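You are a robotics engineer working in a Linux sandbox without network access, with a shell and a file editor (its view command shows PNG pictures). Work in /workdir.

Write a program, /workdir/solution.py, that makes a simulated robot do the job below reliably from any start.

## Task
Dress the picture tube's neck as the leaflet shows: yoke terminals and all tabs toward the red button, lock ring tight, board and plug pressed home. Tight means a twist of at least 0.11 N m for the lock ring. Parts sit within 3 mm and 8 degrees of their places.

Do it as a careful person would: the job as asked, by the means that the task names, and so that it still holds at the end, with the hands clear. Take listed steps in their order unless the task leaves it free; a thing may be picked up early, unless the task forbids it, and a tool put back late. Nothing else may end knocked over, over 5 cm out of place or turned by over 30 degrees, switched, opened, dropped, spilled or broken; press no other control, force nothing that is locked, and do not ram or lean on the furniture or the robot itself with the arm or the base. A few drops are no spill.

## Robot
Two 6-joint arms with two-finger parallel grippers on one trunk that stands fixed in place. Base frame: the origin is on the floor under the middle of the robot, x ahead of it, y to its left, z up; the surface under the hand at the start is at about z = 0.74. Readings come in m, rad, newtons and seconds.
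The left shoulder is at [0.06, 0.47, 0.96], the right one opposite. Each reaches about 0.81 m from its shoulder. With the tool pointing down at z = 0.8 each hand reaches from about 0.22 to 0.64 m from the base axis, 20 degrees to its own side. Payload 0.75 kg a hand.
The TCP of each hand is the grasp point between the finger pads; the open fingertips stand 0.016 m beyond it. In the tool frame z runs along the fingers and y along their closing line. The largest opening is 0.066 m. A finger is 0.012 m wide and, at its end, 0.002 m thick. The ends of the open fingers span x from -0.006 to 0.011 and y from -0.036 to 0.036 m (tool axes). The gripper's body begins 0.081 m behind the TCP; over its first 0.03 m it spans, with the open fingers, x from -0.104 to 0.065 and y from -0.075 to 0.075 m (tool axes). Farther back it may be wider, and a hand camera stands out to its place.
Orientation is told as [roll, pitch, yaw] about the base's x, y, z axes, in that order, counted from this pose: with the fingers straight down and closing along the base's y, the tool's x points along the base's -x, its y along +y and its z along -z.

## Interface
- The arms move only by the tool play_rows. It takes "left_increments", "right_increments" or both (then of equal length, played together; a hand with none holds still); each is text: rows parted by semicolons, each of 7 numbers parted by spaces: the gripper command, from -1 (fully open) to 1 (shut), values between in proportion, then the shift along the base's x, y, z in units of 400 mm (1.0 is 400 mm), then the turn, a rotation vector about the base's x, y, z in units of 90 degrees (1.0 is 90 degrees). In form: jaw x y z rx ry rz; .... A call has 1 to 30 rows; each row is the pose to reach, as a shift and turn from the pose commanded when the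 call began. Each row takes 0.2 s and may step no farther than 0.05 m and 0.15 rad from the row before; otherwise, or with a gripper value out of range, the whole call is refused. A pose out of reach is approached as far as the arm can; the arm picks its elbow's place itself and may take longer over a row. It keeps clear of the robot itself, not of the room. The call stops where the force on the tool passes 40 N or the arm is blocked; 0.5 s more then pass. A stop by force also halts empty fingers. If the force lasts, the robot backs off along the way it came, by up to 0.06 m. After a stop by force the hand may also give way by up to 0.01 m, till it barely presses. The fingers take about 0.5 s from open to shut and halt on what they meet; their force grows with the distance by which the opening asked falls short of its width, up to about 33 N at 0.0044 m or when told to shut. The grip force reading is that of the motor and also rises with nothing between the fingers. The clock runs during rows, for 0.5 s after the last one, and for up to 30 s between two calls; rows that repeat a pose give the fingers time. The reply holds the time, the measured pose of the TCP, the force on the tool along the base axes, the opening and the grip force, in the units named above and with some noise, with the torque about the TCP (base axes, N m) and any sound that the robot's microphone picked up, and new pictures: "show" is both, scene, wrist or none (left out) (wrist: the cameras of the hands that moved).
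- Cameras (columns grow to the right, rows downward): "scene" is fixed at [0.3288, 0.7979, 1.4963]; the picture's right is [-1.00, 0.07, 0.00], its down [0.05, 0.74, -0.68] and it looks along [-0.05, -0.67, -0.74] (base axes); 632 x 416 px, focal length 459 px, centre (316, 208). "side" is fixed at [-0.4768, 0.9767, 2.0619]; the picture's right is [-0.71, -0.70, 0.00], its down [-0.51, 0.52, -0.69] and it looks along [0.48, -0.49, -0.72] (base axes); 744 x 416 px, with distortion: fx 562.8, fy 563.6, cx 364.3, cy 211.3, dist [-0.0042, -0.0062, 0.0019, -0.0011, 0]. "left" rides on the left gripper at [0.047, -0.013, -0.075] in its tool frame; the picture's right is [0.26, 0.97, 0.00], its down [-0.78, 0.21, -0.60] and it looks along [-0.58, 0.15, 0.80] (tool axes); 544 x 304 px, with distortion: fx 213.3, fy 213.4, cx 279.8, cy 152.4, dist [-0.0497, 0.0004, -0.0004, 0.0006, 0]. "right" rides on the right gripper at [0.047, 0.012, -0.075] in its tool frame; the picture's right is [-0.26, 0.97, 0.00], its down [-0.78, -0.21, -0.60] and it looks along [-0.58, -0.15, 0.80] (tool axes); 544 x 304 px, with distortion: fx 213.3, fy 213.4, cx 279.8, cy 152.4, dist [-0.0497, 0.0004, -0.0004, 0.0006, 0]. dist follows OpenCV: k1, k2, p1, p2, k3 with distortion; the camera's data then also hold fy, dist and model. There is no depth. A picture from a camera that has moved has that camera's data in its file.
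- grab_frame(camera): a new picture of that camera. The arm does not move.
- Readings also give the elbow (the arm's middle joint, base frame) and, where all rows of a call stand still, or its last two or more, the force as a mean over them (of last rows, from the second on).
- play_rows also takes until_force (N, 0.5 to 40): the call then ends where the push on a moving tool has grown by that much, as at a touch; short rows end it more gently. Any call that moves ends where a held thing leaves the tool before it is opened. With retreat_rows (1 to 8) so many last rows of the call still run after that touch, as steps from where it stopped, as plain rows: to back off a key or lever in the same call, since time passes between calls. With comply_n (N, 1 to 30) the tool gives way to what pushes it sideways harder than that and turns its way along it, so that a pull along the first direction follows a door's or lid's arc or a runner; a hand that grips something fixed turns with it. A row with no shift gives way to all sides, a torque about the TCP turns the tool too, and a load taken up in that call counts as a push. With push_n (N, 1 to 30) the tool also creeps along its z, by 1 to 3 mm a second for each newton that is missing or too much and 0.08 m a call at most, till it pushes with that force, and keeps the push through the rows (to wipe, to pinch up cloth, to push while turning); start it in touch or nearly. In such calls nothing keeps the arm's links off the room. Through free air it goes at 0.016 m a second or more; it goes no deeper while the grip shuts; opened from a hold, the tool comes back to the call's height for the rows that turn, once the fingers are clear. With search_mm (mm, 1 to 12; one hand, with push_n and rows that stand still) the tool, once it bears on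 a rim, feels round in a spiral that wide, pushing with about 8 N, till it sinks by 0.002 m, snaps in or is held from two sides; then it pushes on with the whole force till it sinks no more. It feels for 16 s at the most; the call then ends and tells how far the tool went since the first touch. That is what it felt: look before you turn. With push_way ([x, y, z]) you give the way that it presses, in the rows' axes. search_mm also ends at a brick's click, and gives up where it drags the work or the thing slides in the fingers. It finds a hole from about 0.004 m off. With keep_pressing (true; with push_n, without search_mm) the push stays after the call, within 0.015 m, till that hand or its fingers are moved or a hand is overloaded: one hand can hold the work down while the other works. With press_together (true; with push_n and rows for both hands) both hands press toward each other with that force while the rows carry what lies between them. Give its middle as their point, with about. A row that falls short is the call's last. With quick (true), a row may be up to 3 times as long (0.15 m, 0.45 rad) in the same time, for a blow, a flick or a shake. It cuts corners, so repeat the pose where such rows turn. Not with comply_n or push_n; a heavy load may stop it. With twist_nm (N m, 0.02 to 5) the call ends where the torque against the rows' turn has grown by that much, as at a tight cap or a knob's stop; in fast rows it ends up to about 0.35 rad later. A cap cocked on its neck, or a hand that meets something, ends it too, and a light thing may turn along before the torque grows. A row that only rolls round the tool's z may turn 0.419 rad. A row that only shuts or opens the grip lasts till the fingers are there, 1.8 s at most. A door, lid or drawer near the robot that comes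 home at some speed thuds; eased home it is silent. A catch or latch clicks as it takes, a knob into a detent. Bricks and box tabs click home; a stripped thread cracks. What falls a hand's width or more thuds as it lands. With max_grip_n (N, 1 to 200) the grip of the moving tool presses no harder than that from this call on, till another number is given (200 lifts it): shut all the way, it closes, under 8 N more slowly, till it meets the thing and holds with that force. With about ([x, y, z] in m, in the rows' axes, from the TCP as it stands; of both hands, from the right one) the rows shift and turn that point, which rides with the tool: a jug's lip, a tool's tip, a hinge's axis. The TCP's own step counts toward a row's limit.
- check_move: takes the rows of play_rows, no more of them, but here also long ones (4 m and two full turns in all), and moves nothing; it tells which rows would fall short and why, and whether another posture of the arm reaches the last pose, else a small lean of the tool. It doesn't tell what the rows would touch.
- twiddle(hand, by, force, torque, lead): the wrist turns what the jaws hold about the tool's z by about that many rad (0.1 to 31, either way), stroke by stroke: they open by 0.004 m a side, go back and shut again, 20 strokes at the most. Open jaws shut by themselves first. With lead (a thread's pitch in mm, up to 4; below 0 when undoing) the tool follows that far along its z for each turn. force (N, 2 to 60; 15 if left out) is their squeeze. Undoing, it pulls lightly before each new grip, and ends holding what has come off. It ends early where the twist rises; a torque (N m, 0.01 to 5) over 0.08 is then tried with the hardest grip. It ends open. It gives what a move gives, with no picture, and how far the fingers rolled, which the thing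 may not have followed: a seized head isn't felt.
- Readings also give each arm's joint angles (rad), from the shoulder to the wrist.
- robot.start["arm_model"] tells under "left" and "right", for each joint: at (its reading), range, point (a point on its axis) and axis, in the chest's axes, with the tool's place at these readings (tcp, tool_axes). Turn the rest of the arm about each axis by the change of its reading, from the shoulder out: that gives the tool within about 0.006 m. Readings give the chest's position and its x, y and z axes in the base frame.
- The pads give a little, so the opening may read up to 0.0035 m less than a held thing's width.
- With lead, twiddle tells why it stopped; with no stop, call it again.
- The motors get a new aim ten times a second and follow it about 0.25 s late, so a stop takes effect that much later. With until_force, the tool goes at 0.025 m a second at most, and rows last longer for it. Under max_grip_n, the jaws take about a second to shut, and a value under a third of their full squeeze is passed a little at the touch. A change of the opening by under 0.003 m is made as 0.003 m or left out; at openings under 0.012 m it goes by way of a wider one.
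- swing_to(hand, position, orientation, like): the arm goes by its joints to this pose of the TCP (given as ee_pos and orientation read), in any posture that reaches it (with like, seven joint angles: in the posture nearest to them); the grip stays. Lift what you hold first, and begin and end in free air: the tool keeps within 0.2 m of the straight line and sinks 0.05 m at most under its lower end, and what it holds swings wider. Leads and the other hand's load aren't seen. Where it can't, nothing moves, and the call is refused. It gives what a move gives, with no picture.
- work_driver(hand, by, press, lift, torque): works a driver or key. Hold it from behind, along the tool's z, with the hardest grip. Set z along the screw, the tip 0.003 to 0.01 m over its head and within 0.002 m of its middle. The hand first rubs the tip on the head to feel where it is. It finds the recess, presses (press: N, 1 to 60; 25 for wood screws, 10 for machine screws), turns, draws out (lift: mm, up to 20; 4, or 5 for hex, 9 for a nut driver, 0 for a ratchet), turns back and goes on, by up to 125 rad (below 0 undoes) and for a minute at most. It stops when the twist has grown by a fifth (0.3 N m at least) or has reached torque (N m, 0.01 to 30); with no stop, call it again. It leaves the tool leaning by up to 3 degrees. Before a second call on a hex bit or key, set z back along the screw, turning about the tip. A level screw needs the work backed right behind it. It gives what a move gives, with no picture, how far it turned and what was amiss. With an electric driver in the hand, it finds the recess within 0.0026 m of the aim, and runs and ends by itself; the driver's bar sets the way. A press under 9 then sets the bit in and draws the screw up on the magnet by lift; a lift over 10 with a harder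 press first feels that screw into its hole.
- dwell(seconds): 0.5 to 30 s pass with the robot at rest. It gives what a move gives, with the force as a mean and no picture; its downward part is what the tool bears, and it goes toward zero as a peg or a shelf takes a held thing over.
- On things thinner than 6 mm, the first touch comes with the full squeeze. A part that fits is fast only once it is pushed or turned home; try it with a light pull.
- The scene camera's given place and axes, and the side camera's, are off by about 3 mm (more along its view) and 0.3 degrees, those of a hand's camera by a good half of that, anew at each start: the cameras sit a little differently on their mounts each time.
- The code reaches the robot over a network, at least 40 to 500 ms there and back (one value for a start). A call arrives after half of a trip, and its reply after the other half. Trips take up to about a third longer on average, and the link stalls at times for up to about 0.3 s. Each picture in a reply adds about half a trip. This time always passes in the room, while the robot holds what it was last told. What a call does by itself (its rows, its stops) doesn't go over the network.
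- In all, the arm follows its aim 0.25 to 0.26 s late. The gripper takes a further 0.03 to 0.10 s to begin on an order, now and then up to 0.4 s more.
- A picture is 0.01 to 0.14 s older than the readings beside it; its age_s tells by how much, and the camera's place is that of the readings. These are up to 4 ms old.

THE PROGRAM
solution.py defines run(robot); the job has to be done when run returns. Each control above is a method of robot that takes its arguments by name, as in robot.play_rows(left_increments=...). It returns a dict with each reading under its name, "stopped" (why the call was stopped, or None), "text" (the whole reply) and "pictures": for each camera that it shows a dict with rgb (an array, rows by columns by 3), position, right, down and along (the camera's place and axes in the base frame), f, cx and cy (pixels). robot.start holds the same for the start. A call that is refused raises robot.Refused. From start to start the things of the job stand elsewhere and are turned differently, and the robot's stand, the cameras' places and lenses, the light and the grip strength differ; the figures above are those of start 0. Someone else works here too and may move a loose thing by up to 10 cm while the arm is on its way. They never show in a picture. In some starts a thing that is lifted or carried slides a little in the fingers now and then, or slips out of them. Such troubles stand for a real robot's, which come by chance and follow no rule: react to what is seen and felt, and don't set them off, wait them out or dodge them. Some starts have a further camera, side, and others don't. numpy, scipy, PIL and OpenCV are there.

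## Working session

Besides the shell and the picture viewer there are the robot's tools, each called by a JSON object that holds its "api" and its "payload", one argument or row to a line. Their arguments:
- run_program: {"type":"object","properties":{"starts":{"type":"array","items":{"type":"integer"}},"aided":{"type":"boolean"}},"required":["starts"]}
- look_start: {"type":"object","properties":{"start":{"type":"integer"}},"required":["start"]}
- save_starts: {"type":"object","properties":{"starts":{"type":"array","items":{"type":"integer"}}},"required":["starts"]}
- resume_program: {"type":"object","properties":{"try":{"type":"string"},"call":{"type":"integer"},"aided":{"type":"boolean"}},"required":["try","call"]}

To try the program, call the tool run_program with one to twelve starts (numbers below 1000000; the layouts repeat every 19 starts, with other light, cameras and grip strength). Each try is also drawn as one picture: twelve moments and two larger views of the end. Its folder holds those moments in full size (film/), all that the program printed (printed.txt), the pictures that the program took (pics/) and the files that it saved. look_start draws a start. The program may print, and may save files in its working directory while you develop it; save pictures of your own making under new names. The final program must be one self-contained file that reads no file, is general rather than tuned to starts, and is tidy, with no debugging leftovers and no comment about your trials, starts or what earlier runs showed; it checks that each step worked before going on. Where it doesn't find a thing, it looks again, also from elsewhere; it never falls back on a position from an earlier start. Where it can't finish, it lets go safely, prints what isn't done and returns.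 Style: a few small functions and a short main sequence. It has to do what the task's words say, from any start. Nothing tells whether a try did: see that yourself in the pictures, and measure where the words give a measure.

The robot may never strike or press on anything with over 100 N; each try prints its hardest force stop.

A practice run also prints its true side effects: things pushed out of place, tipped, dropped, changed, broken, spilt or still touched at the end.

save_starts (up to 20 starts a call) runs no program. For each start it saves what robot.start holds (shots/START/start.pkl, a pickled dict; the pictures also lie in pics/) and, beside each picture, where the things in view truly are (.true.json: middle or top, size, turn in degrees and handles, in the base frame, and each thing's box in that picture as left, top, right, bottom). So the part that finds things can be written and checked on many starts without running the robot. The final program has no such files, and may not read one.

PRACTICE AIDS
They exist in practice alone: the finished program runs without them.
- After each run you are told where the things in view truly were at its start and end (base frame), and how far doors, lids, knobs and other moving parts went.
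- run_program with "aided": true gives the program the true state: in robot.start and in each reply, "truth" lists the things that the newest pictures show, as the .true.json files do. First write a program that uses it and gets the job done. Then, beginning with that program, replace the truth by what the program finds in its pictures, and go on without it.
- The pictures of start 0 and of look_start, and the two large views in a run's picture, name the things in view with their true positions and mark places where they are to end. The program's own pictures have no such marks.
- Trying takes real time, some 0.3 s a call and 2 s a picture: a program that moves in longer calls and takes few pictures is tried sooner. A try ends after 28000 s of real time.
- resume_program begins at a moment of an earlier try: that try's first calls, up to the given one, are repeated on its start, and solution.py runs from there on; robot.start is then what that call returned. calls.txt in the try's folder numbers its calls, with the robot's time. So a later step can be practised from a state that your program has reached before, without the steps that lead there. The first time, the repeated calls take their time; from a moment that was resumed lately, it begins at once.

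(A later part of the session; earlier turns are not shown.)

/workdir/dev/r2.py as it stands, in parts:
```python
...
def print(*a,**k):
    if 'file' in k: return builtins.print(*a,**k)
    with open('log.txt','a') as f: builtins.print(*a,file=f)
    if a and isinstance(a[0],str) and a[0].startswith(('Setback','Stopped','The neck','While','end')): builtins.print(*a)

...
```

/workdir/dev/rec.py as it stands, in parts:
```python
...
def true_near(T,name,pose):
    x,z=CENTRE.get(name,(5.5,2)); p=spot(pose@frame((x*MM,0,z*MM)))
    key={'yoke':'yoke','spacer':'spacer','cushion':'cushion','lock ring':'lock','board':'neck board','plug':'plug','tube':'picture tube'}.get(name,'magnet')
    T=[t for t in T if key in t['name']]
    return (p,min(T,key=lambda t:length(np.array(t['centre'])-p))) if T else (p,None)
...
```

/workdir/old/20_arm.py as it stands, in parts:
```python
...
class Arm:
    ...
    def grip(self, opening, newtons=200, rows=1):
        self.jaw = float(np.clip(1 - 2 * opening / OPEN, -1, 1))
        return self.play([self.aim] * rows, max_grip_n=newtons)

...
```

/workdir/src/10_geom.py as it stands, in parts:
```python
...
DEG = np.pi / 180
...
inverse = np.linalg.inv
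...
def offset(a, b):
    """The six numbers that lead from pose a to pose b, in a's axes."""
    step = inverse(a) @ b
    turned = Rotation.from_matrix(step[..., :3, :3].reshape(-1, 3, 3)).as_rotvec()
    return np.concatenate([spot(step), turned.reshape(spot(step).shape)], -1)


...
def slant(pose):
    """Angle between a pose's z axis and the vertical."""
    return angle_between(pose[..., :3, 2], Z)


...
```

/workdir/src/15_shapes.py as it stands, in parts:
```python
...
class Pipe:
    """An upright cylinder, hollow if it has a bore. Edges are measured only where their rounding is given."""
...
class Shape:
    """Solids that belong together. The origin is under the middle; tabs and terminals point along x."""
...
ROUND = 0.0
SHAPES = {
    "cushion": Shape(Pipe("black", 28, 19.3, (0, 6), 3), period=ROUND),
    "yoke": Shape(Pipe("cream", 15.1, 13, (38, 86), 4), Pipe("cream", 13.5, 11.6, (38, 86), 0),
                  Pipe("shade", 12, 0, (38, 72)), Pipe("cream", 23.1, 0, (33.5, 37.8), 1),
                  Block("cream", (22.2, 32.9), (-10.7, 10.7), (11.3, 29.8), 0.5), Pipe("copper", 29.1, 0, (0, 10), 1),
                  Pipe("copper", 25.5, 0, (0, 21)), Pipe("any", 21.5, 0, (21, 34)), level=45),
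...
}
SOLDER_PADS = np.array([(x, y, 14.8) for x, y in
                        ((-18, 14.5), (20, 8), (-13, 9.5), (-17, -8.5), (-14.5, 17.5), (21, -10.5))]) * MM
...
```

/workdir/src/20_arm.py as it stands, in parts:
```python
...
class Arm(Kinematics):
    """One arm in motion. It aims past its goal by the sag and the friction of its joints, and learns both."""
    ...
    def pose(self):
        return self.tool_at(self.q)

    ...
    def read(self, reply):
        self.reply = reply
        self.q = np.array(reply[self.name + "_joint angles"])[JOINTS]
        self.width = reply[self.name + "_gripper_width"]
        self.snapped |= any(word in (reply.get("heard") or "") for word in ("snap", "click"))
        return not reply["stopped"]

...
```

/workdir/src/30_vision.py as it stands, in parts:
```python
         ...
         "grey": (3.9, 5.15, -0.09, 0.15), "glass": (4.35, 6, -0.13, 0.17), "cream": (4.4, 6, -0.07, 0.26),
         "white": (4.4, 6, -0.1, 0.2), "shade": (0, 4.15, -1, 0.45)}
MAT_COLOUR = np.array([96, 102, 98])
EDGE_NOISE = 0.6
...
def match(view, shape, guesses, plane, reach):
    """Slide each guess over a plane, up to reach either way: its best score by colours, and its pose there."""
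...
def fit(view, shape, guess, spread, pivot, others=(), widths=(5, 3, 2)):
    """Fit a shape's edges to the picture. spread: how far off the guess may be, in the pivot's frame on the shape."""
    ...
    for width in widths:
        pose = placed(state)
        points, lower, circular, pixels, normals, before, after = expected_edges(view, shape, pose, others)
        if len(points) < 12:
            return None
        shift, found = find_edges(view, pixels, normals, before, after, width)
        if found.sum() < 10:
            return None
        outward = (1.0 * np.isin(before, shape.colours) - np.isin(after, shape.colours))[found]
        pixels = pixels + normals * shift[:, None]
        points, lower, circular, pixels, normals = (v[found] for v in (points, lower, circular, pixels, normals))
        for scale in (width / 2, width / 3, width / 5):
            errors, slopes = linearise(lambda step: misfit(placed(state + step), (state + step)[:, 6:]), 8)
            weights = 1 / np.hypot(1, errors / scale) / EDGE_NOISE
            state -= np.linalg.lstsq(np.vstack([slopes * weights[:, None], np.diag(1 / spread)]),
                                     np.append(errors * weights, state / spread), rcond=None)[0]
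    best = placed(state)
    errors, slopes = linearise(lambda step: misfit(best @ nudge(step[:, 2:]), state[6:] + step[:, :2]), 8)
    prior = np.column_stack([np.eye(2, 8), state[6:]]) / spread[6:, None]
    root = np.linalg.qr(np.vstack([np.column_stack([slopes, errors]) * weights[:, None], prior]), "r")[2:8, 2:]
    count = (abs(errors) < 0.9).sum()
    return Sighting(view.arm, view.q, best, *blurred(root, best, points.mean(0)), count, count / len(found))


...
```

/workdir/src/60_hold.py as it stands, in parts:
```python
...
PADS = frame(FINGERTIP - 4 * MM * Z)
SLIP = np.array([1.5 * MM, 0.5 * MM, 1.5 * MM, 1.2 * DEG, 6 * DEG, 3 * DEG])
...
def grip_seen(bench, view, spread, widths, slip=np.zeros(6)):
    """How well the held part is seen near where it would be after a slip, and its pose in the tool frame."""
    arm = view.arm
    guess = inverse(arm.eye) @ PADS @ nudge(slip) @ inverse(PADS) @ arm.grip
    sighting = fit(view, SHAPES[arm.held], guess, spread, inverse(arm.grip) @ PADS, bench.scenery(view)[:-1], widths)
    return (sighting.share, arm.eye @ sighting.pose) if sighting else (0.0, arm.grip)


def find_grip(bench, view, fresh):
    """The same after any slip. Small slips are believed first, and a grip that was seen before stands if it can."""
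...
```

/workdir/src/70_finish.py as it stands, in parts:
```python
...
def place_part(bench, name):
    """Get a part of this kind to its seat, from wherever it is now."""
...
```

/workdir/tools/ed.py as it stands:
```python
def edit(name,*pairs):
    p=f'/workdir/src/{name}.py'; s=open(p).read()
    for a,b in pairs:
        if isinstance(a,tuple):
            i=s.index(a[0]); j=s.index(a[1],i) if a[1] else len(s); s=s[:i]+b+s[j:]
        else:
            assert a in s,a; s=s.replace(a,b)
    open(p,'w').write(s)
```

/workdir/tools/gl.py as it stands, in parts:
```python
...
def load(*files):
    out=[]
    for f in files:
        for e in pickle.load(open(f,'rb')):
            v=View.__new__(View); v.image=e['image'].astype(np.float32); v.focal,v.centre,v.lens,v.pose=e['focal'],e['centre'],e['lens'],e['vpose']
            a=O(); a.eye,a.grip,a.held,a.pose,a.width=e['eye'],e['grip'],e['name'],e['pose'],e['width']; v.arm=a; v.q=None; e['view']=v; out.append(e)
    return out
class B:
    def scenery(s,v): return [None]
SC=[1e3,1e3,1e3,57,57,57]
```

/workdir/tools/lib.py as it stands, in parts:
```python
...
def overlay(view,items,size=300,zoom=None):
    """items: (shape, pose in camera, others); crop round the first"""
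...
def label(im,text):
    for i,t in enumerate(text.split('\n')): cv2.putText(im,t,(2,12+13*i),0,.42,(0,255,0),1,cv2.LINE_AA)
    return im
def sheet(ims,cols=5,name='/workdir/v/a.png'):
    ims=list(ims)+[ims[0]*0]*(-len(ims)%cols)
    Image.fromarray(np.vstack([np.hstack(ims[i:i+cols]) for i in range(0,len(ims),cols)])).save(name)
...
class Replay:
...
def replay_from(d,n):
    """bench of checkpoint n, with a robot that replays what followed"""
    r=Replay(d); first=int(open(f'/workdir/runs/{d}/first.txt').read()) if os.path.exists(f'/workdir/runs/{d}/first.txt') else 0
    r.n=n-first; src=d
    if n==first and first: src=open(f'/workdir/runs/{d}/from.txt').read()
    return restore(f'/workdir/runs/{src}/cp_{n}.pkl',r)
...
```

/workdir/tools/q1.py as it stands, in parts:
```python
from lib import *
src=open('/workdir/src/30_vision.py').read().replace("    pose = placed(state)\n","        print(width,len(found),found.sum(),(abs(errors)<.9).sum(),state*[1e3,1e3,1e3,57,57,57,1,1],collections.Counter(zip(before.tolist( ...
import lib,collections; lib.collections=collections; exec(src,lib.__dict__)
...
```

```bash
cd /workdir/tools && cat gs.py gl.py y6.py | head -120; grep -A12 "^lock ring" ../runs/047_start{0,5,6,12,14}/log.txt | grep "grip\|entered\|width" | cut -c1-200
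```

```text
"""collect in-hand views (view, grip before, held name, scenery) of old runs for offline tests"""
from lib import *
import lib; lib.VERBOSE=False
out=[]
_f=feel_grip
def f(bench,arm,fresh=False):
    look=arm.look
    def l():
        v=look(); T=bench.robot.R[bench.robot.n][2].get('truth'); T=T['things'] if isinstance(T,dict) else T
        out.append(dict(d=D,n=bench.robot.n,fresh=fresh,name=arm.held,grip=arm.grip.copy(),pose=arm.pose,eye=arm.eye,width=arm.width,image=v.image.astype(np.float16),focal=v.focal,centre=v.centre,lens=v.lens,vpose=v.pose,
          truth=true_near(T,arm.held,arm.pose@arm.grip) if T else None)); return v
    arm.look=l
    try: return _f(bench,arm,fresh)
    finally: del arm.look
lib.feel_grip=f
import io,contextlib
for D in sys.argv[2:]:
    for cp in sorted(int(x.split('_')[-1][:-4]) for x in glob.glob(f'/workdir/runs/{D}/cp_*.pkl')):
        b=replay_from(D,cp)
        try:
            with contextlib.redirect_stdout(io.StringIO()): fit_part(b,b.index)
        except (Replay.End,Trouble,Lost) as e: pass
        print(D,cp,len(out),flush=True)
pickle.dump(out,open(sys.argv[1],'wb'))
from lib import *
import lib; lib.VERBOSE=False
class O: pass
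def load(*files):
    out=[]
    for f in files:
        for e in pickle.load(open(f,'rb')):
            v=View.__new__(View); v.image=e['image'].astype(np.float32); v.focal,v.centre,v.lens,v.pose=e['focal'],e['centre'],e['lens'],e['vpose']
            a=O(); a.eye,a.grip,a.held,a.pose,a.width=e['eye'],e['grip'],e['name'],e['pose'],e['width']; v.arm=a; v.q=None; e['view']=v; out.append(e)
    return out
class B:
    def scenery(s,v): return [None]
SC=[1e3,1e3,1e3,57,57,57]
from gl import *
import io,contextlib
for e in load('/tmp/g1.pkl','/tmp/g4.pkl'):
    if e['name']!='cushion':
        print(e['d'][-2:],e['n'],e['name'],int(e['fresh']),e['truth'][1]['tilt'] if e['truth'] and e['truth'][1] else '','%.0f'%(slant(e['pose']@e['grip'])/DEG),end=''); find_grip(B(),e['view'],e['fresh'])
../runs/047_start0/log.txt-   width 0.0408 0.041 32.7 [ 0.54  0.29 -0.33  0.05  0.05  0.04]
../runs/047_start0/log.txt-   grip [0.37 0.39 0.38 0.35 0.46 0.2 ] 35 0.44 [ 0.45 -0.12 -1.69  0.03  1.12 -0.14] 0.0408
../runs/047_start0/log.txt-   grip [0.71 0.71] 2 0.71 [0. 0. 0. 0. 0. 0.] 0.0408
../runs/047_start0/log.txt-   entered [-0.64 -0.05 -6.67  0.08 -0.57 -0.62] share 0.43 tipped 0.9 [-2.8, 2.1, -3.1]
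../runs/047_start5/log.txt-   width 0.0407 0.041 24.3 [-1.14  0.83 -0.27 -0.14 -0.27  0.38]
../runs/047_start5/log.txt-   grip [0.47 0.61 0.46 0.59 0.53 0.61] 35 0.5 [ 0.36  0.19 -1.73 -0.42  0.59 -0.06] 0.0407
../runs/047_start5/log.txt-   grip [0.3  0.23 0.22 0.25 0.27 0.07] 36 0.23 [ 0.  0.  0.  0. -0. -0.] 0.0407
../runs/047_start5/log.txt-   grip [0.3  0.23 0.22 0.   0.27 0.08] 36 0.23 [ 0.  0.  0.  0. -0. -0.] 0.0407
../runs/047_start5/log.txt-   grip [0.31 0.25 0.23 0.32 0.25 0.05] 36 0.25 [ 0.  0.  0.  0. -0. -0.] 0.0407
../runs/047_start5/log.txt-   grip [0.3  0.24 0.25 0.3  0.13 0.17] 36 0.24 [ 0.  0.  0.  0. -0. -0.] 0.0407
../runs/047_start6/log.txt-   width 0.0404 0.041 33.2 [-0.05  0.42 -0.85 -0.19 -0.02 -0.01]
../runs/047_start6/log.txt-   grip [0.48 0.52 0.48 0.25 0.51 0.25] 35 0.48 [-2.03  0.23 -0.08 -0.14  1.78  0.15] 0.0404
../runs/047_start6/log.txt-   grip [0.41 0.37 0.42 0.41 0.49 0.47] 36 0.37 [ 0. -0.  0.  0. -0. -0.] 0.0404
../runs/047_start6/log.txt-   grip [0.4  0.36 0.42 0.39 0.54 0.55] 36 0.36 [ 0. -0.  0.  0. -0. -0.] 0.0404
../runs/047_start6/log.txt-   grip [0.42 0.35 0.43 0.41 0.56 0.57] 36 0.35 [ 0. -0.  0.  0. -0. -0.] 0.0404
../runs/047_start6/log.txt-   grip [0.4  0.36 0.41 0.38 0.55 0.57] 36 0.36 [ 0. -0.  0.  0. -0. -0.] 0.0404
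../runs/047_start12/log.txt-   width 0.0409 0.041 32.4 [ 0.4   0.   -0.12 -0.14  0.32  0.21]
../runs/047_start12/log.txt-   grip [0.57 0.58 0.56 0.58 0.57 0.53] 35 0.57 [-0.16  0.03 -0.47 -0.17  0.17  0.22] 0.0409
../runs/047_start12/log.txt-   grip [0.54 0.52 0.52 0.46 0.35 0.52] 36 0.52 [ 0. -0. -0.  0. -0.  0.] 0.0409
../runs/047_start12/log.txt-   entered [-0.13 -0.21 -7.16 -0.05 -0.19 -0.15] share 0.26 tipped 0.5 [1.8, 1.4, -2.7]
../runs/047_start12/log.txt-   grip [0.4  0.44 0.52 0.38 0.31 0.5 ] 36 0.44 [ 0. -0. -0.  0. -0.  0.] 0.0409
../runs/047_start12/log.txt-   grip [0.39 0.37 0.47 0.38 0.23 0.42] 36 0.37 [ 0. -0. -0.  0. -0.  0.] 0.0409
../runs/047_start14/log.txt-   width 0.0406 0.041 32.7 [ 0.88 -1.2   0.1   0.3   0.04 -0.02]
../runs/047_start14/log.txt-   grip [0.91] 1 0.91 [-0.03  0.06  0.52 -0.08 -0.05  0.56] 0.0406
../runs/047_start14/log.txt-   grip [0.96 0.96] 2 0.96 [ 0. -0. -0.  0. -0. -0.] 0.0406
../runs/047_start14/log.txt-   grip [0.99 0.96] 2 0.96 [ 0. -0. -0.  0. -0. -0.] 0.0406
../runs/047_start14/log.txt-   grip [0.96 0.94] 2 0.94 [ 0. -0. -0.  0. -0. -0.] 0.0406
../runs/047_start14/log.txt-   grip [0.97 0.96] 2 0.96 [ 0. -0. -0.  0. -0. -0.] 0.0406
```

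```bash
cd /workdir/tools && cat > gs2.py <<'EOF'
"""gs2.py out.pkl name runs...: in-hand views (all looks while holding) of these parts, by replay"""
from lib import *
import lib; lib.VERBOSE=False
out=[]; names=sys.argv[2].split(',')
_look=Arm.look
def look(arm):
    v=_look(arm); rob=arm.robot
    if arm.held:
        T=rob.R[rob.n][2].get('truth'); T=T['things'] if isinstance(T,dict) else T
        out.append(dict(d=D,n=rob.n,fresh=False,name=arm.held,grip=arm.grip.copy(),pose=arm.pose,eye=arm.eye,width=arm.width,image=v.image.astype(np.float16),focal=v.focal,centre=v.centre,lens=v.lens,vpose=v.pose,
          truth=true_near(T,arm.held,arm.pose@arm.grip) if T else None,others=[([k for k,s in SHAPES.items() if s is sh],p) for sh,p in B.scenery(v)[:-1]]))
    return v
Arm.look=look
import io,contextlib,re
for D in sys.argv[3:]:
    for line in open(f'/workdir/runs/{D}/log.txt'):
        m=re.match(r'== checkpoint (\d+) (.*) cpu',line)
        if m and m[2] in names:
            B=replay_from(D,int(m[1]))
            try:
                with contextlib.redirect_stdout(io.StringIO()): place_part(B,m[2])
            except (Replay.End,Trouble,Lost) as e: pass
            print(D,m[1],len(out),flush=True)
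pickle.dump(out,open(sys.argv[1],'wb'))
EOF
time python3 gs2.py /tmp/g47.pkl "lock ring,spacer" 047_start{0,5,6,12,14}
cat > y7.py <<'EOF'
from gl import *
E=[e for e in load('/tmp/g47.pkl') if e['name']==sys.argv[1]]
ims=[]
for e in E[int(sys.argv[2]):int(sys.argv[3])]:
    v=e['view']; oth=[(SHAPES[k[0]],p) for k,p in e['others'] if k]
    im=overlay(v,[(SHAPES[e['name']],inverse(e['eye'])@e['grip'],oth)],380)
    ims.append(label(im,f"{e['d'][4:]} {e['n']}"))
print(len(E)); sheet(ims,4)
EOF
python3 y7.py "lock ring" 0 12
```

```text
047_start0 289 6
047_start0 399 11
047_start0 539 12
047_start5 213 16
047_start5 327 20
047_start5 527 22
047_start6 242 27
047_start6 376 32
047_start6 505 34
047_start12 212 39
047_start12 340 43
047_start12 438 48
047_start14 326 48
047_start14 446 53
047_start14 584 60
17
real	1m20.473s
user	1m19.183s
sys	0m1.232s
```

View /workdir/v/a.png

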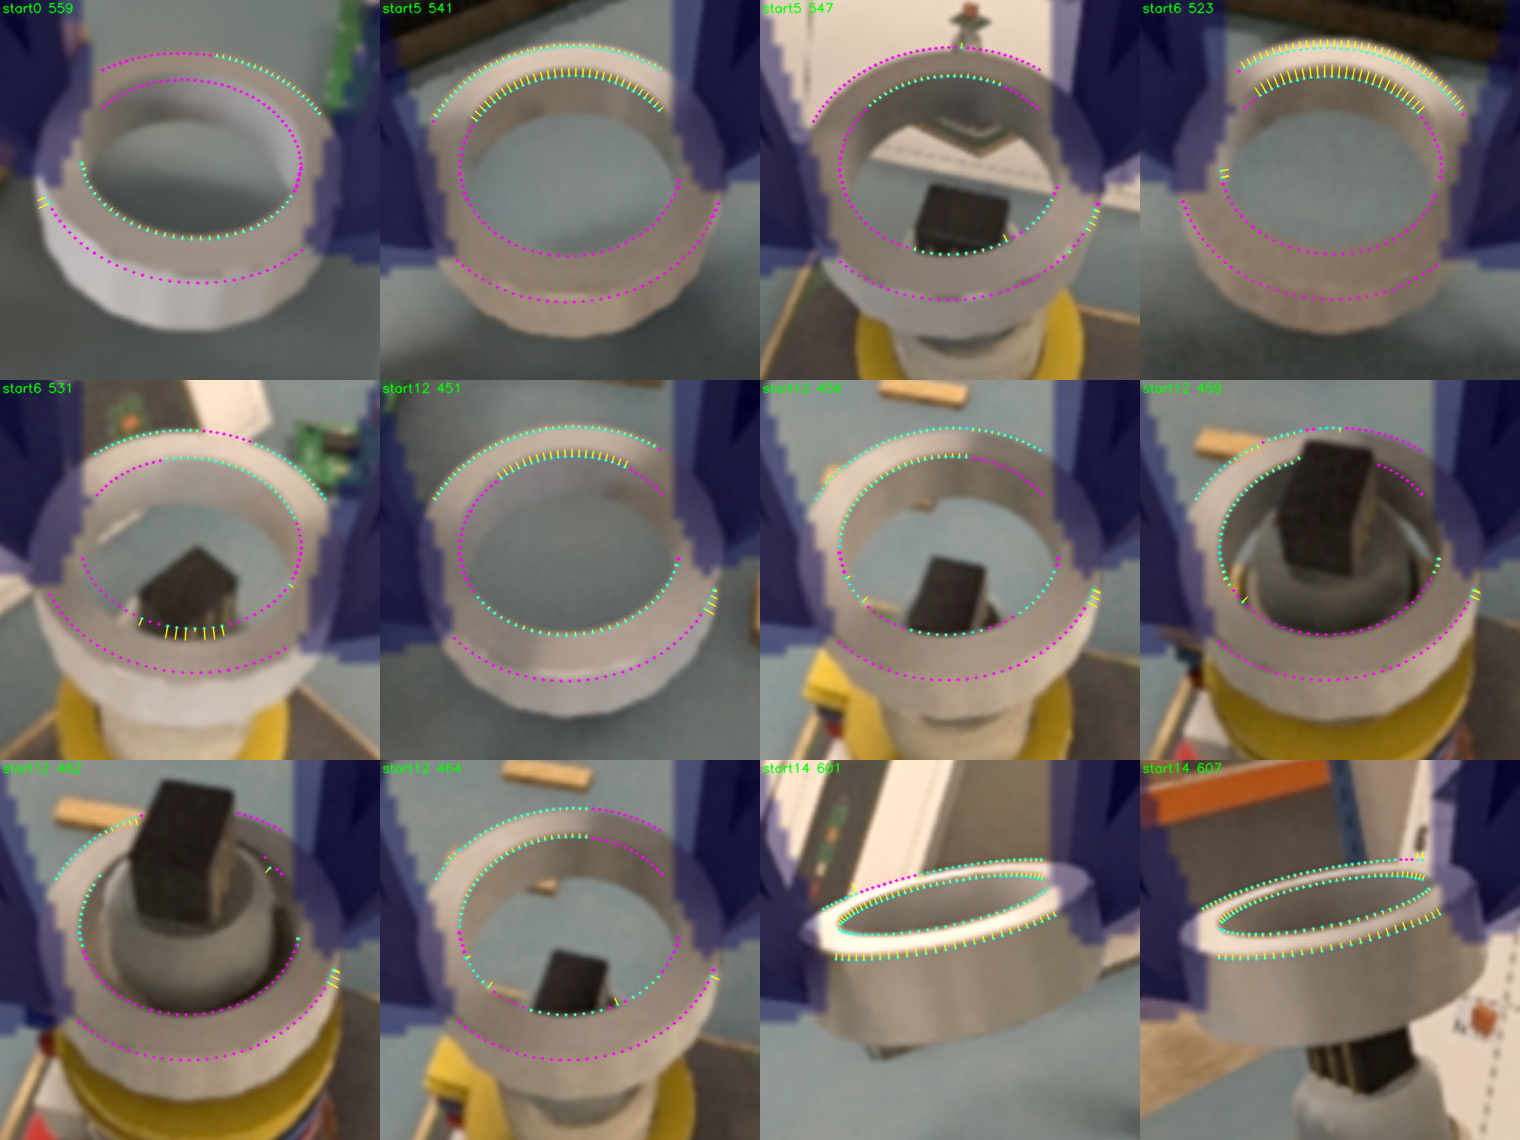

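```bash
cd /workdir && grep -B7 "not seen to sit" runs/047_start{5,14}/log.txt | cut -c16-200; echo; for s in 0 5 6 12 14; do echo "== $s"; grep "^   seated\|checkpoint" runs/047_start$s/log.txt | awk '/checkpoint/{n=$4" "$5;next}{print n,$0}' | cut -c1-120; done; grep -h -A3 "^lock ring" runs/047_*/log.txt | grep mark
```

```text
/log.txt-   entered [-0.02  0.08 -6.97  1.76 -2.43  0.7 ] share 0.44 tipped 3.1 [-4.9, 6.1, -2.7]
/log.txt-   down [ 0.22 -0.57  1.8  -0.21  0.17 -0.04] 5.1 [-6.0, 8.1, -1.4]
/log.txt-   seated [ 0.29  0.33 -5.21] tilt 0.3 spin 0.0 [0.51]
/log.txt-   seated [ 0.29  0.32 -5.1 ] tilt 0.3 spin 0.0 [0.51]
/log.txt-   seated [ 0.29  0.33 -5.09] tilt 0.3 spin 0.0 [0.51]
/log.txt-   seated [ 0.29  0.32 -5.08] tilt 0.3 spin 0.0 [0.51]
/log.txt-   seated [ 0.29  0.32 -5.1 ] tilt 0.3 spin 0.0 [0.51]
/log.txt:Setback: the spacer is not seen to sit right.

4/log.txt-   entered [-0.42 -0.77 -4.34  0.07 -0.2   0.26] share 0.91 tipped 0.3 [-6.9, -11.7, -1.6]
4/log.txt-   down [-0.59 -0.79  2.77 -0.37 -0.11 -0.05] 6.5 [-6.5, -8.8, -1.7]
4/log.txt-   seated [-0.04  0.1   0.25] tilt 0.6 spin 8.3 [0.94]
4/log.txt-   seated [-0.11  0.12  0.14] tilt 0.7 spin 8.6 [0.94 0.94]
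4/log.txt-   seated [ 0.05  0.37 -0.2 ] tilt 0.4 spin 8.9 [0.94 0.94 0.9 ]
4/log.txt-   seated [-0.03  0.38 -0.13] tilt 0.6 spin 8.8 [0.94 0.94 0.9  0.95]
4/log.txt-   seated [-0.05  0.4  -0.1 ] tilt 0.4 spin 9.0 [0.94 0.94 0.9  0.95 0.95]
4/log.txt:Setback: the red ring is not seen to sit right.

== 0
yoke cpu    seated [ 0.49 -0.1   0.67] tilt 1.0 spin 0.4 [0.89 0.83]
red ring    seated [ 0.16 -0.58 -0.63] tilt 0.4 spin 2.2 [0.87 0.91]
red ring    seated [ 0.17 -0.47  0.61] tilt 0.0 spin 0.5 [0.92 0.94]
spacer cpu    seated [0. 0. 0.] tilt 0.2 spin 0.0 []
spacer cpu    seated [-0.11  0.28  0.44] tilt 1.2 spin 0.0 [0.55]
blue ring    seated [-0.16 -0.09 -0.64] tilt 1.0 spin -0.6 [0.87 0.83]
blue ring    seated [ 0.05 -0.24 -0.35] tilt 1.1 spin 0.2 [0.94 0.97]
spacer cpu    seated [-0.12 -0.44 -2.39] tilt 1.9 spin 0.0 [0.89 0.83]
yellow ring    seated [ 0.63 -0.7  -0.27] tilt 0.8 spin -0.8 [0.95 0.87]
yellow ring    seated [ 0.74 -0.32 -0.94] tilt 0.6 spin -2.3 [0.89 0.86]
lock ring    seated [ 0.5  -0.04  0.77] tilt 0.3 spin 0.0 [0.76 0.73]
== 5
yoke cpu    seated [0.15 0.04 1.14] tilt 0.7 spin 1.2 [0.85 0.86]
red ring    seated [ 0.22  0.3  -0.27] tilt 0.5 spin 0.9 [0.87 0.83]
red ring    seated [-0.32  0.33 -0.47] tilt 1.5 spin -0.2 [0.89 0.82]
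spacer cpu    seated [ 0.06  0.29 -2.42] tilt 0.5 spin 0.0 [0.53 0.79]
blue ring    seated [-0.01  0.54 -0.48] tilt 1.1 spin -0.8 [0.9  0.87]
blue ring    seated [ 0.11  0.31 -0.2 ] tilt 0.4 spin 0.3 [0.88 0.91]
spacer cpu    seated [ 0.29  0.33 -5.21] tilt 0.3 spin 0.0 [0.51]
spacer cpu    seated [ 0.29  0.32 -5.1 ] tilt 0.3 spin 0.0 [0.51]
spacer cpu    seated [ 0.29  0.33 -5.09] tilt 0.3 spin 0.0 [0.51]
spacer cpu    seated [ 0.29  0.32 -5.08] tilt 0.3 spin 0.0 [0.51]
spacer cpu    seated [ 0.29  0.32 -5.1 ] tilt 0.3 spin 0.0 [0.51]
spacer cpu    seated [ 0.29 -0.09  0.3 ] tilt 0.9 spin 0.0 [0.76 0.87]
yellow ring    seated [ 0.24 -0.18 -0.55] tilt 0.6 spin 1.1 [0.9  0.95]
yellow ring    seated [-0.52 -0.43 -1.55] tilt 1.2 spin 0.4 [0.93 0.9 ]
== 6
yoke cpu    seated [0.   0.01 0.93] tilt 0.3 spin 1.0 [0.84 0.82]
red ring    seated [0.23 0.37 1.12] tilt 0.7 spin -0.5 [0.89 0.89]
red ring    seated [-0.21  0.48  1.4 ] tilt 0.9 spin 0.8 [0.88 0.86]
spacer cpu    seated [-0.17  0.66 -1.8 ] tilt 0.8 spin 0.0 [0.9]
blue ring    seated [-0.04  0.53  0.24] tilt 1.3 spin -4.2 [0.89 0.95]
blue ring    seated [-0.17  0.34  1.22] tilt 0.6 spin 0.4 [0.92 0.9 ]
spacer cpu    seated [ 0.34  0.08 -0.83] tilt 0.2 spin 0.0 [0.78]
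yellow ring    seated [0.33 0.65 0.24] tilt 0.9 spin 0.2 [0.88 0.9 ]
yellow ring    seated [-0.15  0.27  0.56] tilt 0.3 spin -1.3 [0.93 0.92]
== 12
yoke cpu    seated [-0.01 -0.    0.75] tilt 0.6 spin 2.4 [0.64 0.6 ]
red ring    seated [-0.02 -0.19  0.38] tilt 0.7 spin 0.0 [0.9  0.77]
red ring    seated [-0.13 -0.37  0.48] tilt 0.9 spin -0.1 [0.96 0.81]
spacer cpu    seated [-0.11  0.11 -0.21] tilt 0.1 spin 0.0 [0.91]
blue ring    seated [-0.04  0.13 -0.09] tilt 1.3 spin -2.2 [0.92 0.95]
blue ring    seated [-0.08  0.11 -0.31] tilt 0.7 spin -0.5 [0.93 0.94]
spacer cpu    seated [-0.62 -0.17 -0.71] tilt 0.8 spin 0.0 [0.83 0.8 ]
yellow ring    seated [-1.12  0.24 -0.98] tilt 0.3 spin -0.4 [0.94 0.95]
yellow ring    seated [-0.2   0.45 -0.26] tilt 0.9 spin -1.3 [0.88 0.91]
== 14
yoke cpu    seated [ 0.04 -0.18 -0.16] tilt 1.0 spin 1.6 [0.84 0.76]
red ring    seated [ 0.49 -0.07  0.4 ] tilt 1.4 spin 3.0 [0.83 0.85]
red ring    seated [-0.04  0.1   0.25] tilt 0.6 spin 8.3 [0.94]
red ring    seated [-0.11  0.12  0.14] tilt 0.7 spin 8.6 [0.94 0.94]
red ring    seated [ 0.05  0.37 -0.2 ] tilt 0.4 spin 8.9 [0.94 0.94 0.9 ]
red ring    seated [-0.03  0.38 -0.13] tilt 0.6 spin 8.8 [0.94 0.94 0.9  0.95]
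red ring    seated [-0.05  0.4  -0.1 ] tilt 0.4 spin 9.0 [0.94 0.94 0.9  0.95 0.95]
red ring    seated [-0.03  0.45 -0.71] tilt 1.1 spin 0.0 [0.93 0.93]
spacer cpu    seated [-0.22  0.37 -0.15] tilt 0.9 spin 0.0 [0.96 0.89]
blue ring    seated [ 0.28  0.04 -0.8 ] tilt 1.0 spin 0.1 [0.87 0.92]
blue ring    seated [-0.38 -0.08  0.06] tilt 0.8 spin 0.6 [0.93 0.93]
spacer cpu    seated [-0.72  0.25 -1.54] tilt 0.8 spin 0.0 [0.88 0.93]
yellow ring    seated [ 0.07 -0.41 -0.33] tilt 1.2 spin 0.1 [0.88 0.88]
yellow ring    seated [-0.15 -0.07 -0.08] tilt 0.5 spin 0.5 [0.95 0.84]
lock ring    seated [-0.3  -0.13 -0.23] tilt 0.2 spin 0.0 [0.67 0.69]
   mark [ 0.07 -0.07  0.18 -0.05 -0.09  0.  ] True 0.94
   mark [ 0.1  -0.04  0.05 -0.    0.05 -0.  ] True 0.83
   mark [ 0.07 -0.13  0.04 -0.19 -0.11 -0.  ] True 0.96
   mark [ 0.04 -0.09 -0.01 -0.01 -0.02  0.  ] True 0.89
   mark [ 0.14 -0.03 -0.15 -0.13 -0.24  0.  ] True 0.99
   mark [ 0.07  0.02 -0.01  0.01  0.01  0.  ] True 1.0
   mark [ 0.03 -0.03  0.45 -0.03  0.48  0.  ] True 0.87
   mark [ 0.03 -0.01 -0.01  0.01  0.01  0.  ] True 0.81
   mark [ 0.04 -0.25  0.46 -0.    0.35 -0.  ] True 0.92
   mark [-0.01 -0.28  0.09  0.02  0.02 -0.  ] True 0.88
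```

```bash
cd /workdir && python3 - <<'EOF'
exec(open('tools/ed.py').read())
edit('15_shapes',('SOLDER_PADS =','''# In the shadow of the hand the lock ring's top is no lighter than its sides.
HELD_SHAPES = {**SHAPES, "lock ring": Shape(Pipe("pale", 21, 15.2, (0, 12), 1.4), period=ROUND)}
SOLDER_PADS ='''))
edit('30_vision',('"white": (4.4, 6, -0.1, 0.2), "shade"','"white": (4.4, 6, -0.1, 0.2), "pale": (4, 6, -0.09, 0.17), "shade"'),
 ('MAT_COLOUR =','ALIKE = ["grey", "glass", "cream", "white", "pale"]  # an edge between two of these need not show\nMAT_COLOUR ='),
 ('''        outward = (1.0''','''        due = (found | ~(np.isin(before, ALIKE) & np.isin(after, ALIKE))).sum()
        outward = (1.0'''),
 ('count, count / len(found))','count, count / due)'))
edit('60_hold',('fit(view, SHAPES[arm.held], guess','fit(view, HELD_SHAPES[arm.held], guess'))
EOF
cd tools; cat > y8.py <<'EOF'
from gl import *
class B2:
    def __init__(s,e): s.o=[(SHAPES[k[0]],p) for k,p in e['others'] if k]+[None]
    def scenery(s,v): return s.o
for e in load('/tmp/g47.pkl'):
    if e['name']==sys.argv[1]:
        print(e['d'][-2:],e['n'],e['truth'][1]['tilt'] if e['truth'] and e['truth'][1] else '','%.0f'%(slant(e['pose']@e['grip'])/DEG),end=''); find_grip(B2(e),e['view'],False)
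        s,g=grip_seen(B2(e),e['view'],SLIP,(5,3,2,2)); print('        free',round(s,2),offset(PADS,g@inverse(e['grip'])@PADS)*SC)
EOF
sed -i 's/\[(SHAPES\[e\[.name.\]\]/[(HELD_SHAPES[e["name"]]/' y7.py; python3 y8.py "lock ring" | cut -c1-150; python3 y7.py "lock ring" 0 12
```

```text
t0 559 1 1   grip [0.88 0.81] 2 0.81 [0. 0. 0. 0. 0. 0.] 0.0408
        free 0.88 [ 0.59 -0.16 -1.97 -0.1   1.09  0.09]
t5 541 1 1   grip [0.93 0.83] 2 0.83 [ 0.  0. -0. -0.  0.  0.] 0.0407
        free 0.93 [ 0.59  0.27 -1.81 -0.23  0.7   0.29]
t5 547 1 0   grip [0.48 0.44 0.48 0.48 0.27 0.36] 36 0.44 [ 0.  0.  0.  0. -0. -0.] 0.0407
        free 0.48 [ 0.53  0.17  1.27 -1.25  3.26  1.5 ]
t6 523 0 0   grip [0.97 0.85] 2 0.85 [ 0.  0.  0.  0. -0.  0.] 0.0404
        free 0.97 [ 0.54 -0.19 -2.82  0.36  0.78 -0.41]
t6 531 1 1   grip [0.8  0.46] 2 0.8 [ 2.65 -0.35 -2.57  0.52 -0.59 -0.29] 0.0404
        free 0.8 [ 2.65 -0.35 -2.57  0.52 -0.59 -0.29]
12 451 0 0   grip [0.9  0.82] 2 0.82 [ 0. -0. -0.  0.  0.  0.] 0.0409
        free 0.9 [ 0.53  0.21 -1.68 -0.34  1.44  0.38]
12 456 0 0   grip [0.92 0.78] 2 0.92 [ 0.82  0.1  -0.85 -0.25  1.18  0.26] 0.0409
        free 0.92 [ 0.82  0.1  -0.85 -0.25  1.18  0.26]
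12 459 0 0   grip [0.83 0.6 ] 2 0.83 [ 1.07  0.23 -1.44 -0.02  2.09  0.07] 0.0409
        free 0.83 [ 1.07  0.23 -1.44 -0.02  2.09  0.07]
12 462 0 0   grip [0.96 0.85] 2 0.85 [ 0. -0. -0.  0. -0.  0.] 0.0409
        free 0.96 [ 0.68  0.07 -0.3  -0.03  1.33  0.04]
12 464 0 0   grip [0.91 0.73] 2 0.91 [ 0.82  0.09 -0.77 -0.25  1.29  0.26] 0.0409
        free 0.91 [ 0.82  0.09 -0.77 -0.25  1.29  0.26]
14 601 0 1   grip [0.69 0.74] 2 0.74 [-0.  0.  0. -0.  0. -0.] 0.0406
        free 0.69 [ 1.09  0.11 -0.58 -0.05 -1.41  0.34]
14 607 1 0   grip [0.64 0.61 0.64 0.22 0.26 0.22] 36 0.61 [ 0. -0. -0.  0. -0. -0.] 0.0406
        free 0.64 [ 0.97  0.23 -0.25  0.07 -1.17 -0.56]
14 611 0 0   grip [0.65 0.62 0.65 0.28 0.28 0.25] 36 0.62 [ 0. -0. -0.  0. -0. -0.] 0.0406
        free 0.65 [ 1.03  0.23 -0.1   0.05 -1.42 -0.46]
14 613 1 0   grip [0.65 0.61 0.65 0.3  0.23 0.21] 36 0.61 [ 0. -0. -0.  0. -0. -0.] 0.0406
        free 0.65 [ 0.95  0.25 -0.19  0.06 -1.14 -0.55]
14 615 0 0   grip [0.63 0.62 0.64 0.28 0.26 0.2 ] 36 0.62 [ 0. -0. -0.  0. -0. -0.] 0.0406
        free 0.63 [ 0.98  0.2  -0.05  0.06 -1.33 -0.5 ]
14 624 0 0   grip [0.56 0.54 0.4  0.32 0.25 0.24] 36 0.54 [ 0. -0. -0.  0. -0. -0.] 0.0406
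        free 0.56 [ 1.03 -0.02 -1.23  0.04  1.08 -0.26]
14 627 0 0   grip [0.66 0.55 0.65 0.   0.39 0.41] 36 0.55 [ 0. -0. -0.  0. -0. -0.] 0.0406
        free 0.66 [ 0.85  0.04 -0.42 -0.04  0.58  0.27]
17
```

View /workdir/v/a.png

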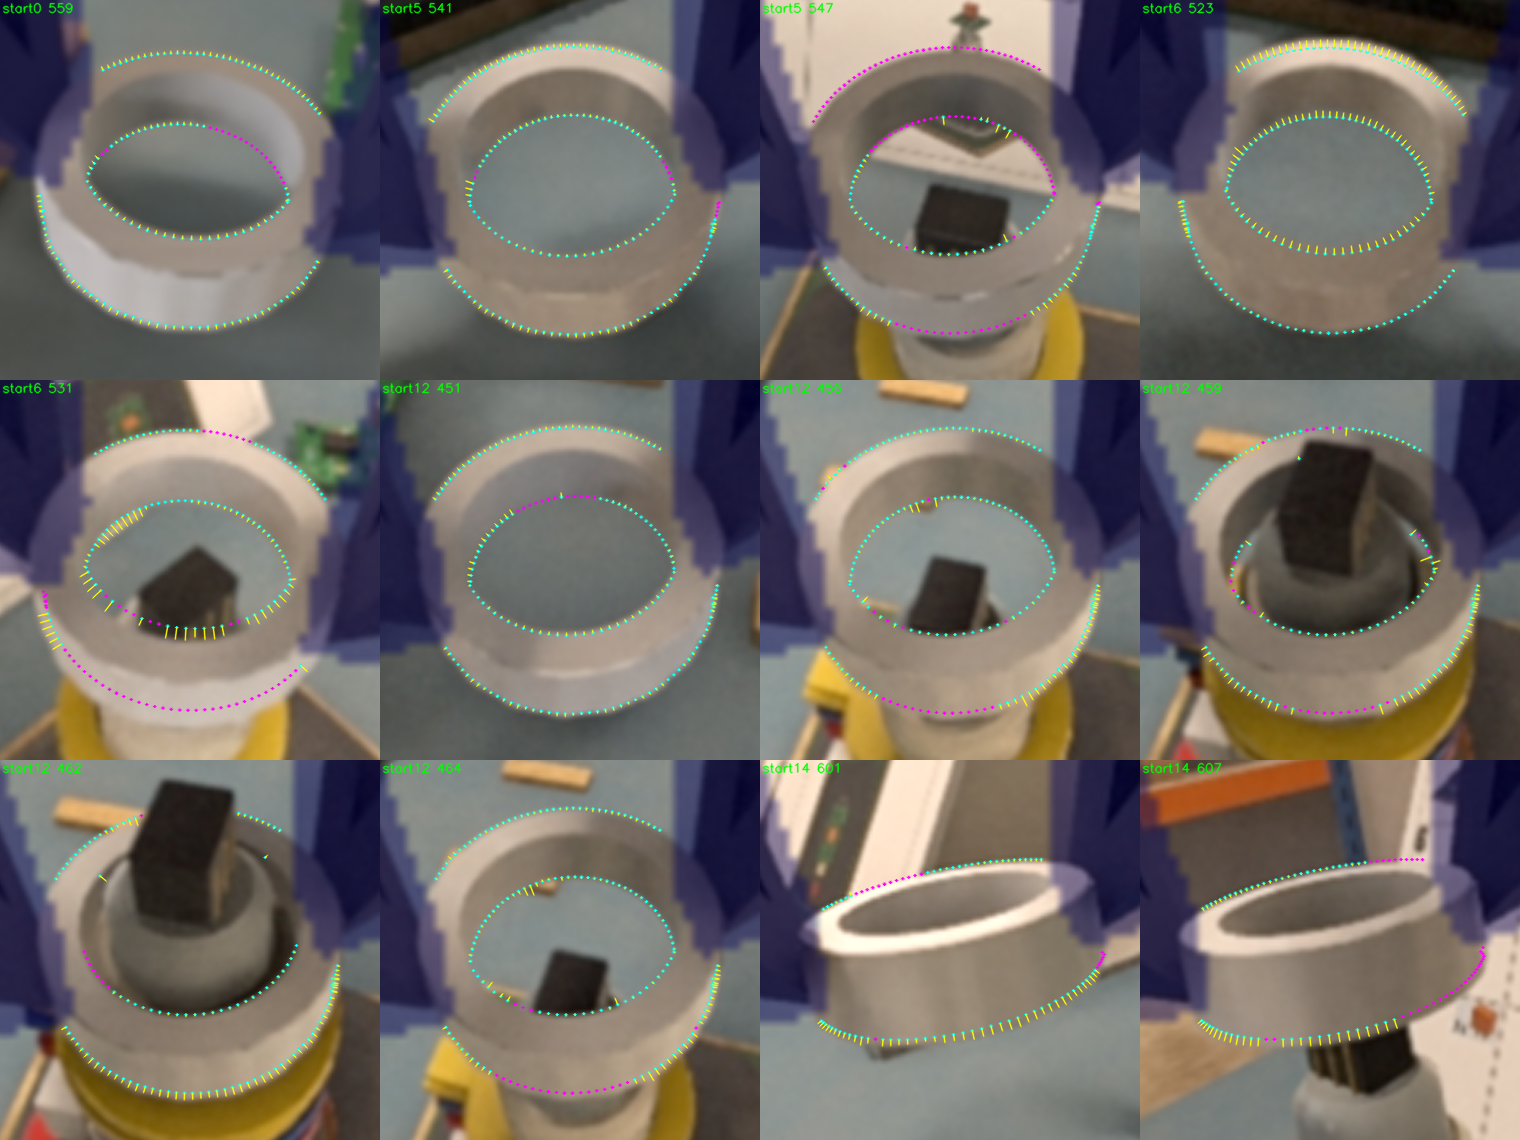

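```bash
cd /workdir && cat runs/04[4-7]_*/bias.txt | python3 -c "
import sys,numpy as np,collections
D=collections.defaultdict(list)
for l in sys.stdin:
    p=l.split(); D[p[1].replace('red_','m').replace('blue_','m').replace('yellow_','m')].append([float(x) for x in p[3:]])
for k,v in D.items():
    v=np.array(v); print(k,len(v),'med',np.median(v[:,:3],0).round(2),'sd',v[:,:3].std(0).round(2))
"; grep -h "grip \[" runs/047_*/log.txt | grep " 1 0\.\| 35 " | head -0; for n in "red ring\|blue ring\|yellow ring" spacer yoke board plug; do echo $n; grep -h -A5 "^\($n\) \(left\|right\)" runs/047_*/log.txt | grep -A1 width | grep "grip \[" | sed 's/.*\] [0-9]* \([0-9.]*\) \[\(.*\)\].*/\1 \2/' | python3 -c "
import sys,numpy as np
v=np.array([[float(x) for x in l.split()] for l in sys.stdin]); print(len(v),np.median(v,0).round(2),v.std(0).round(2))"; done
```

```text
cushion 13 med [-0.23 -0.17  2.19] sd [1.62 0.57 2.68]
mring 170 med [-0.04  0.08  0.38] sd [0.71 0.58 0.69]
spacer 58 med [ 0.56  0.14 -0.53] sd [0.81 0.61 0.77]
lock_ring 37 med [ 0.64 -0.03  0.03] sd [0.77 0.44 0.49]
board 14 med [-0.88  0.42  0.18] sd [1.27 1.   1.24]
plug 36 med [ 1.36 -0.02 -1.04] sd [1.79 0.33 0.35]
red ring\|blue ring\|yellow ring
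36 [ 0.91  0.08  0.11 -1.05 -0.32  0.5   0.04] [0.05 0.46 0.19 0.47 1.4  0.92 0.75]
spacer
11 [ 0.85 -0.27  0.16 -0.75  0.02  0.45  0.1 ] [0.11 0.71 0.19 0.83 1.56 0.95 1.47]
yoke
5 [ 0.85  0.58  0.07 -0.76 -0.26 -1.09  0.23] [0.05 0.66 0.21 0.66 0.42 0.58 0.54]
board
2 [ 0.61  0.86 -0.11 -2.    0.14 -1.63  0.28] [0.08 0.22 0.16 0.23 0.1  0.65 0.16]
plug
5 [ 1.   -0.87  0.   -0.19  0.05  0.58  0.55] [0.12 0.62 0.14 0.92 0.29 1.92 0.63]
```

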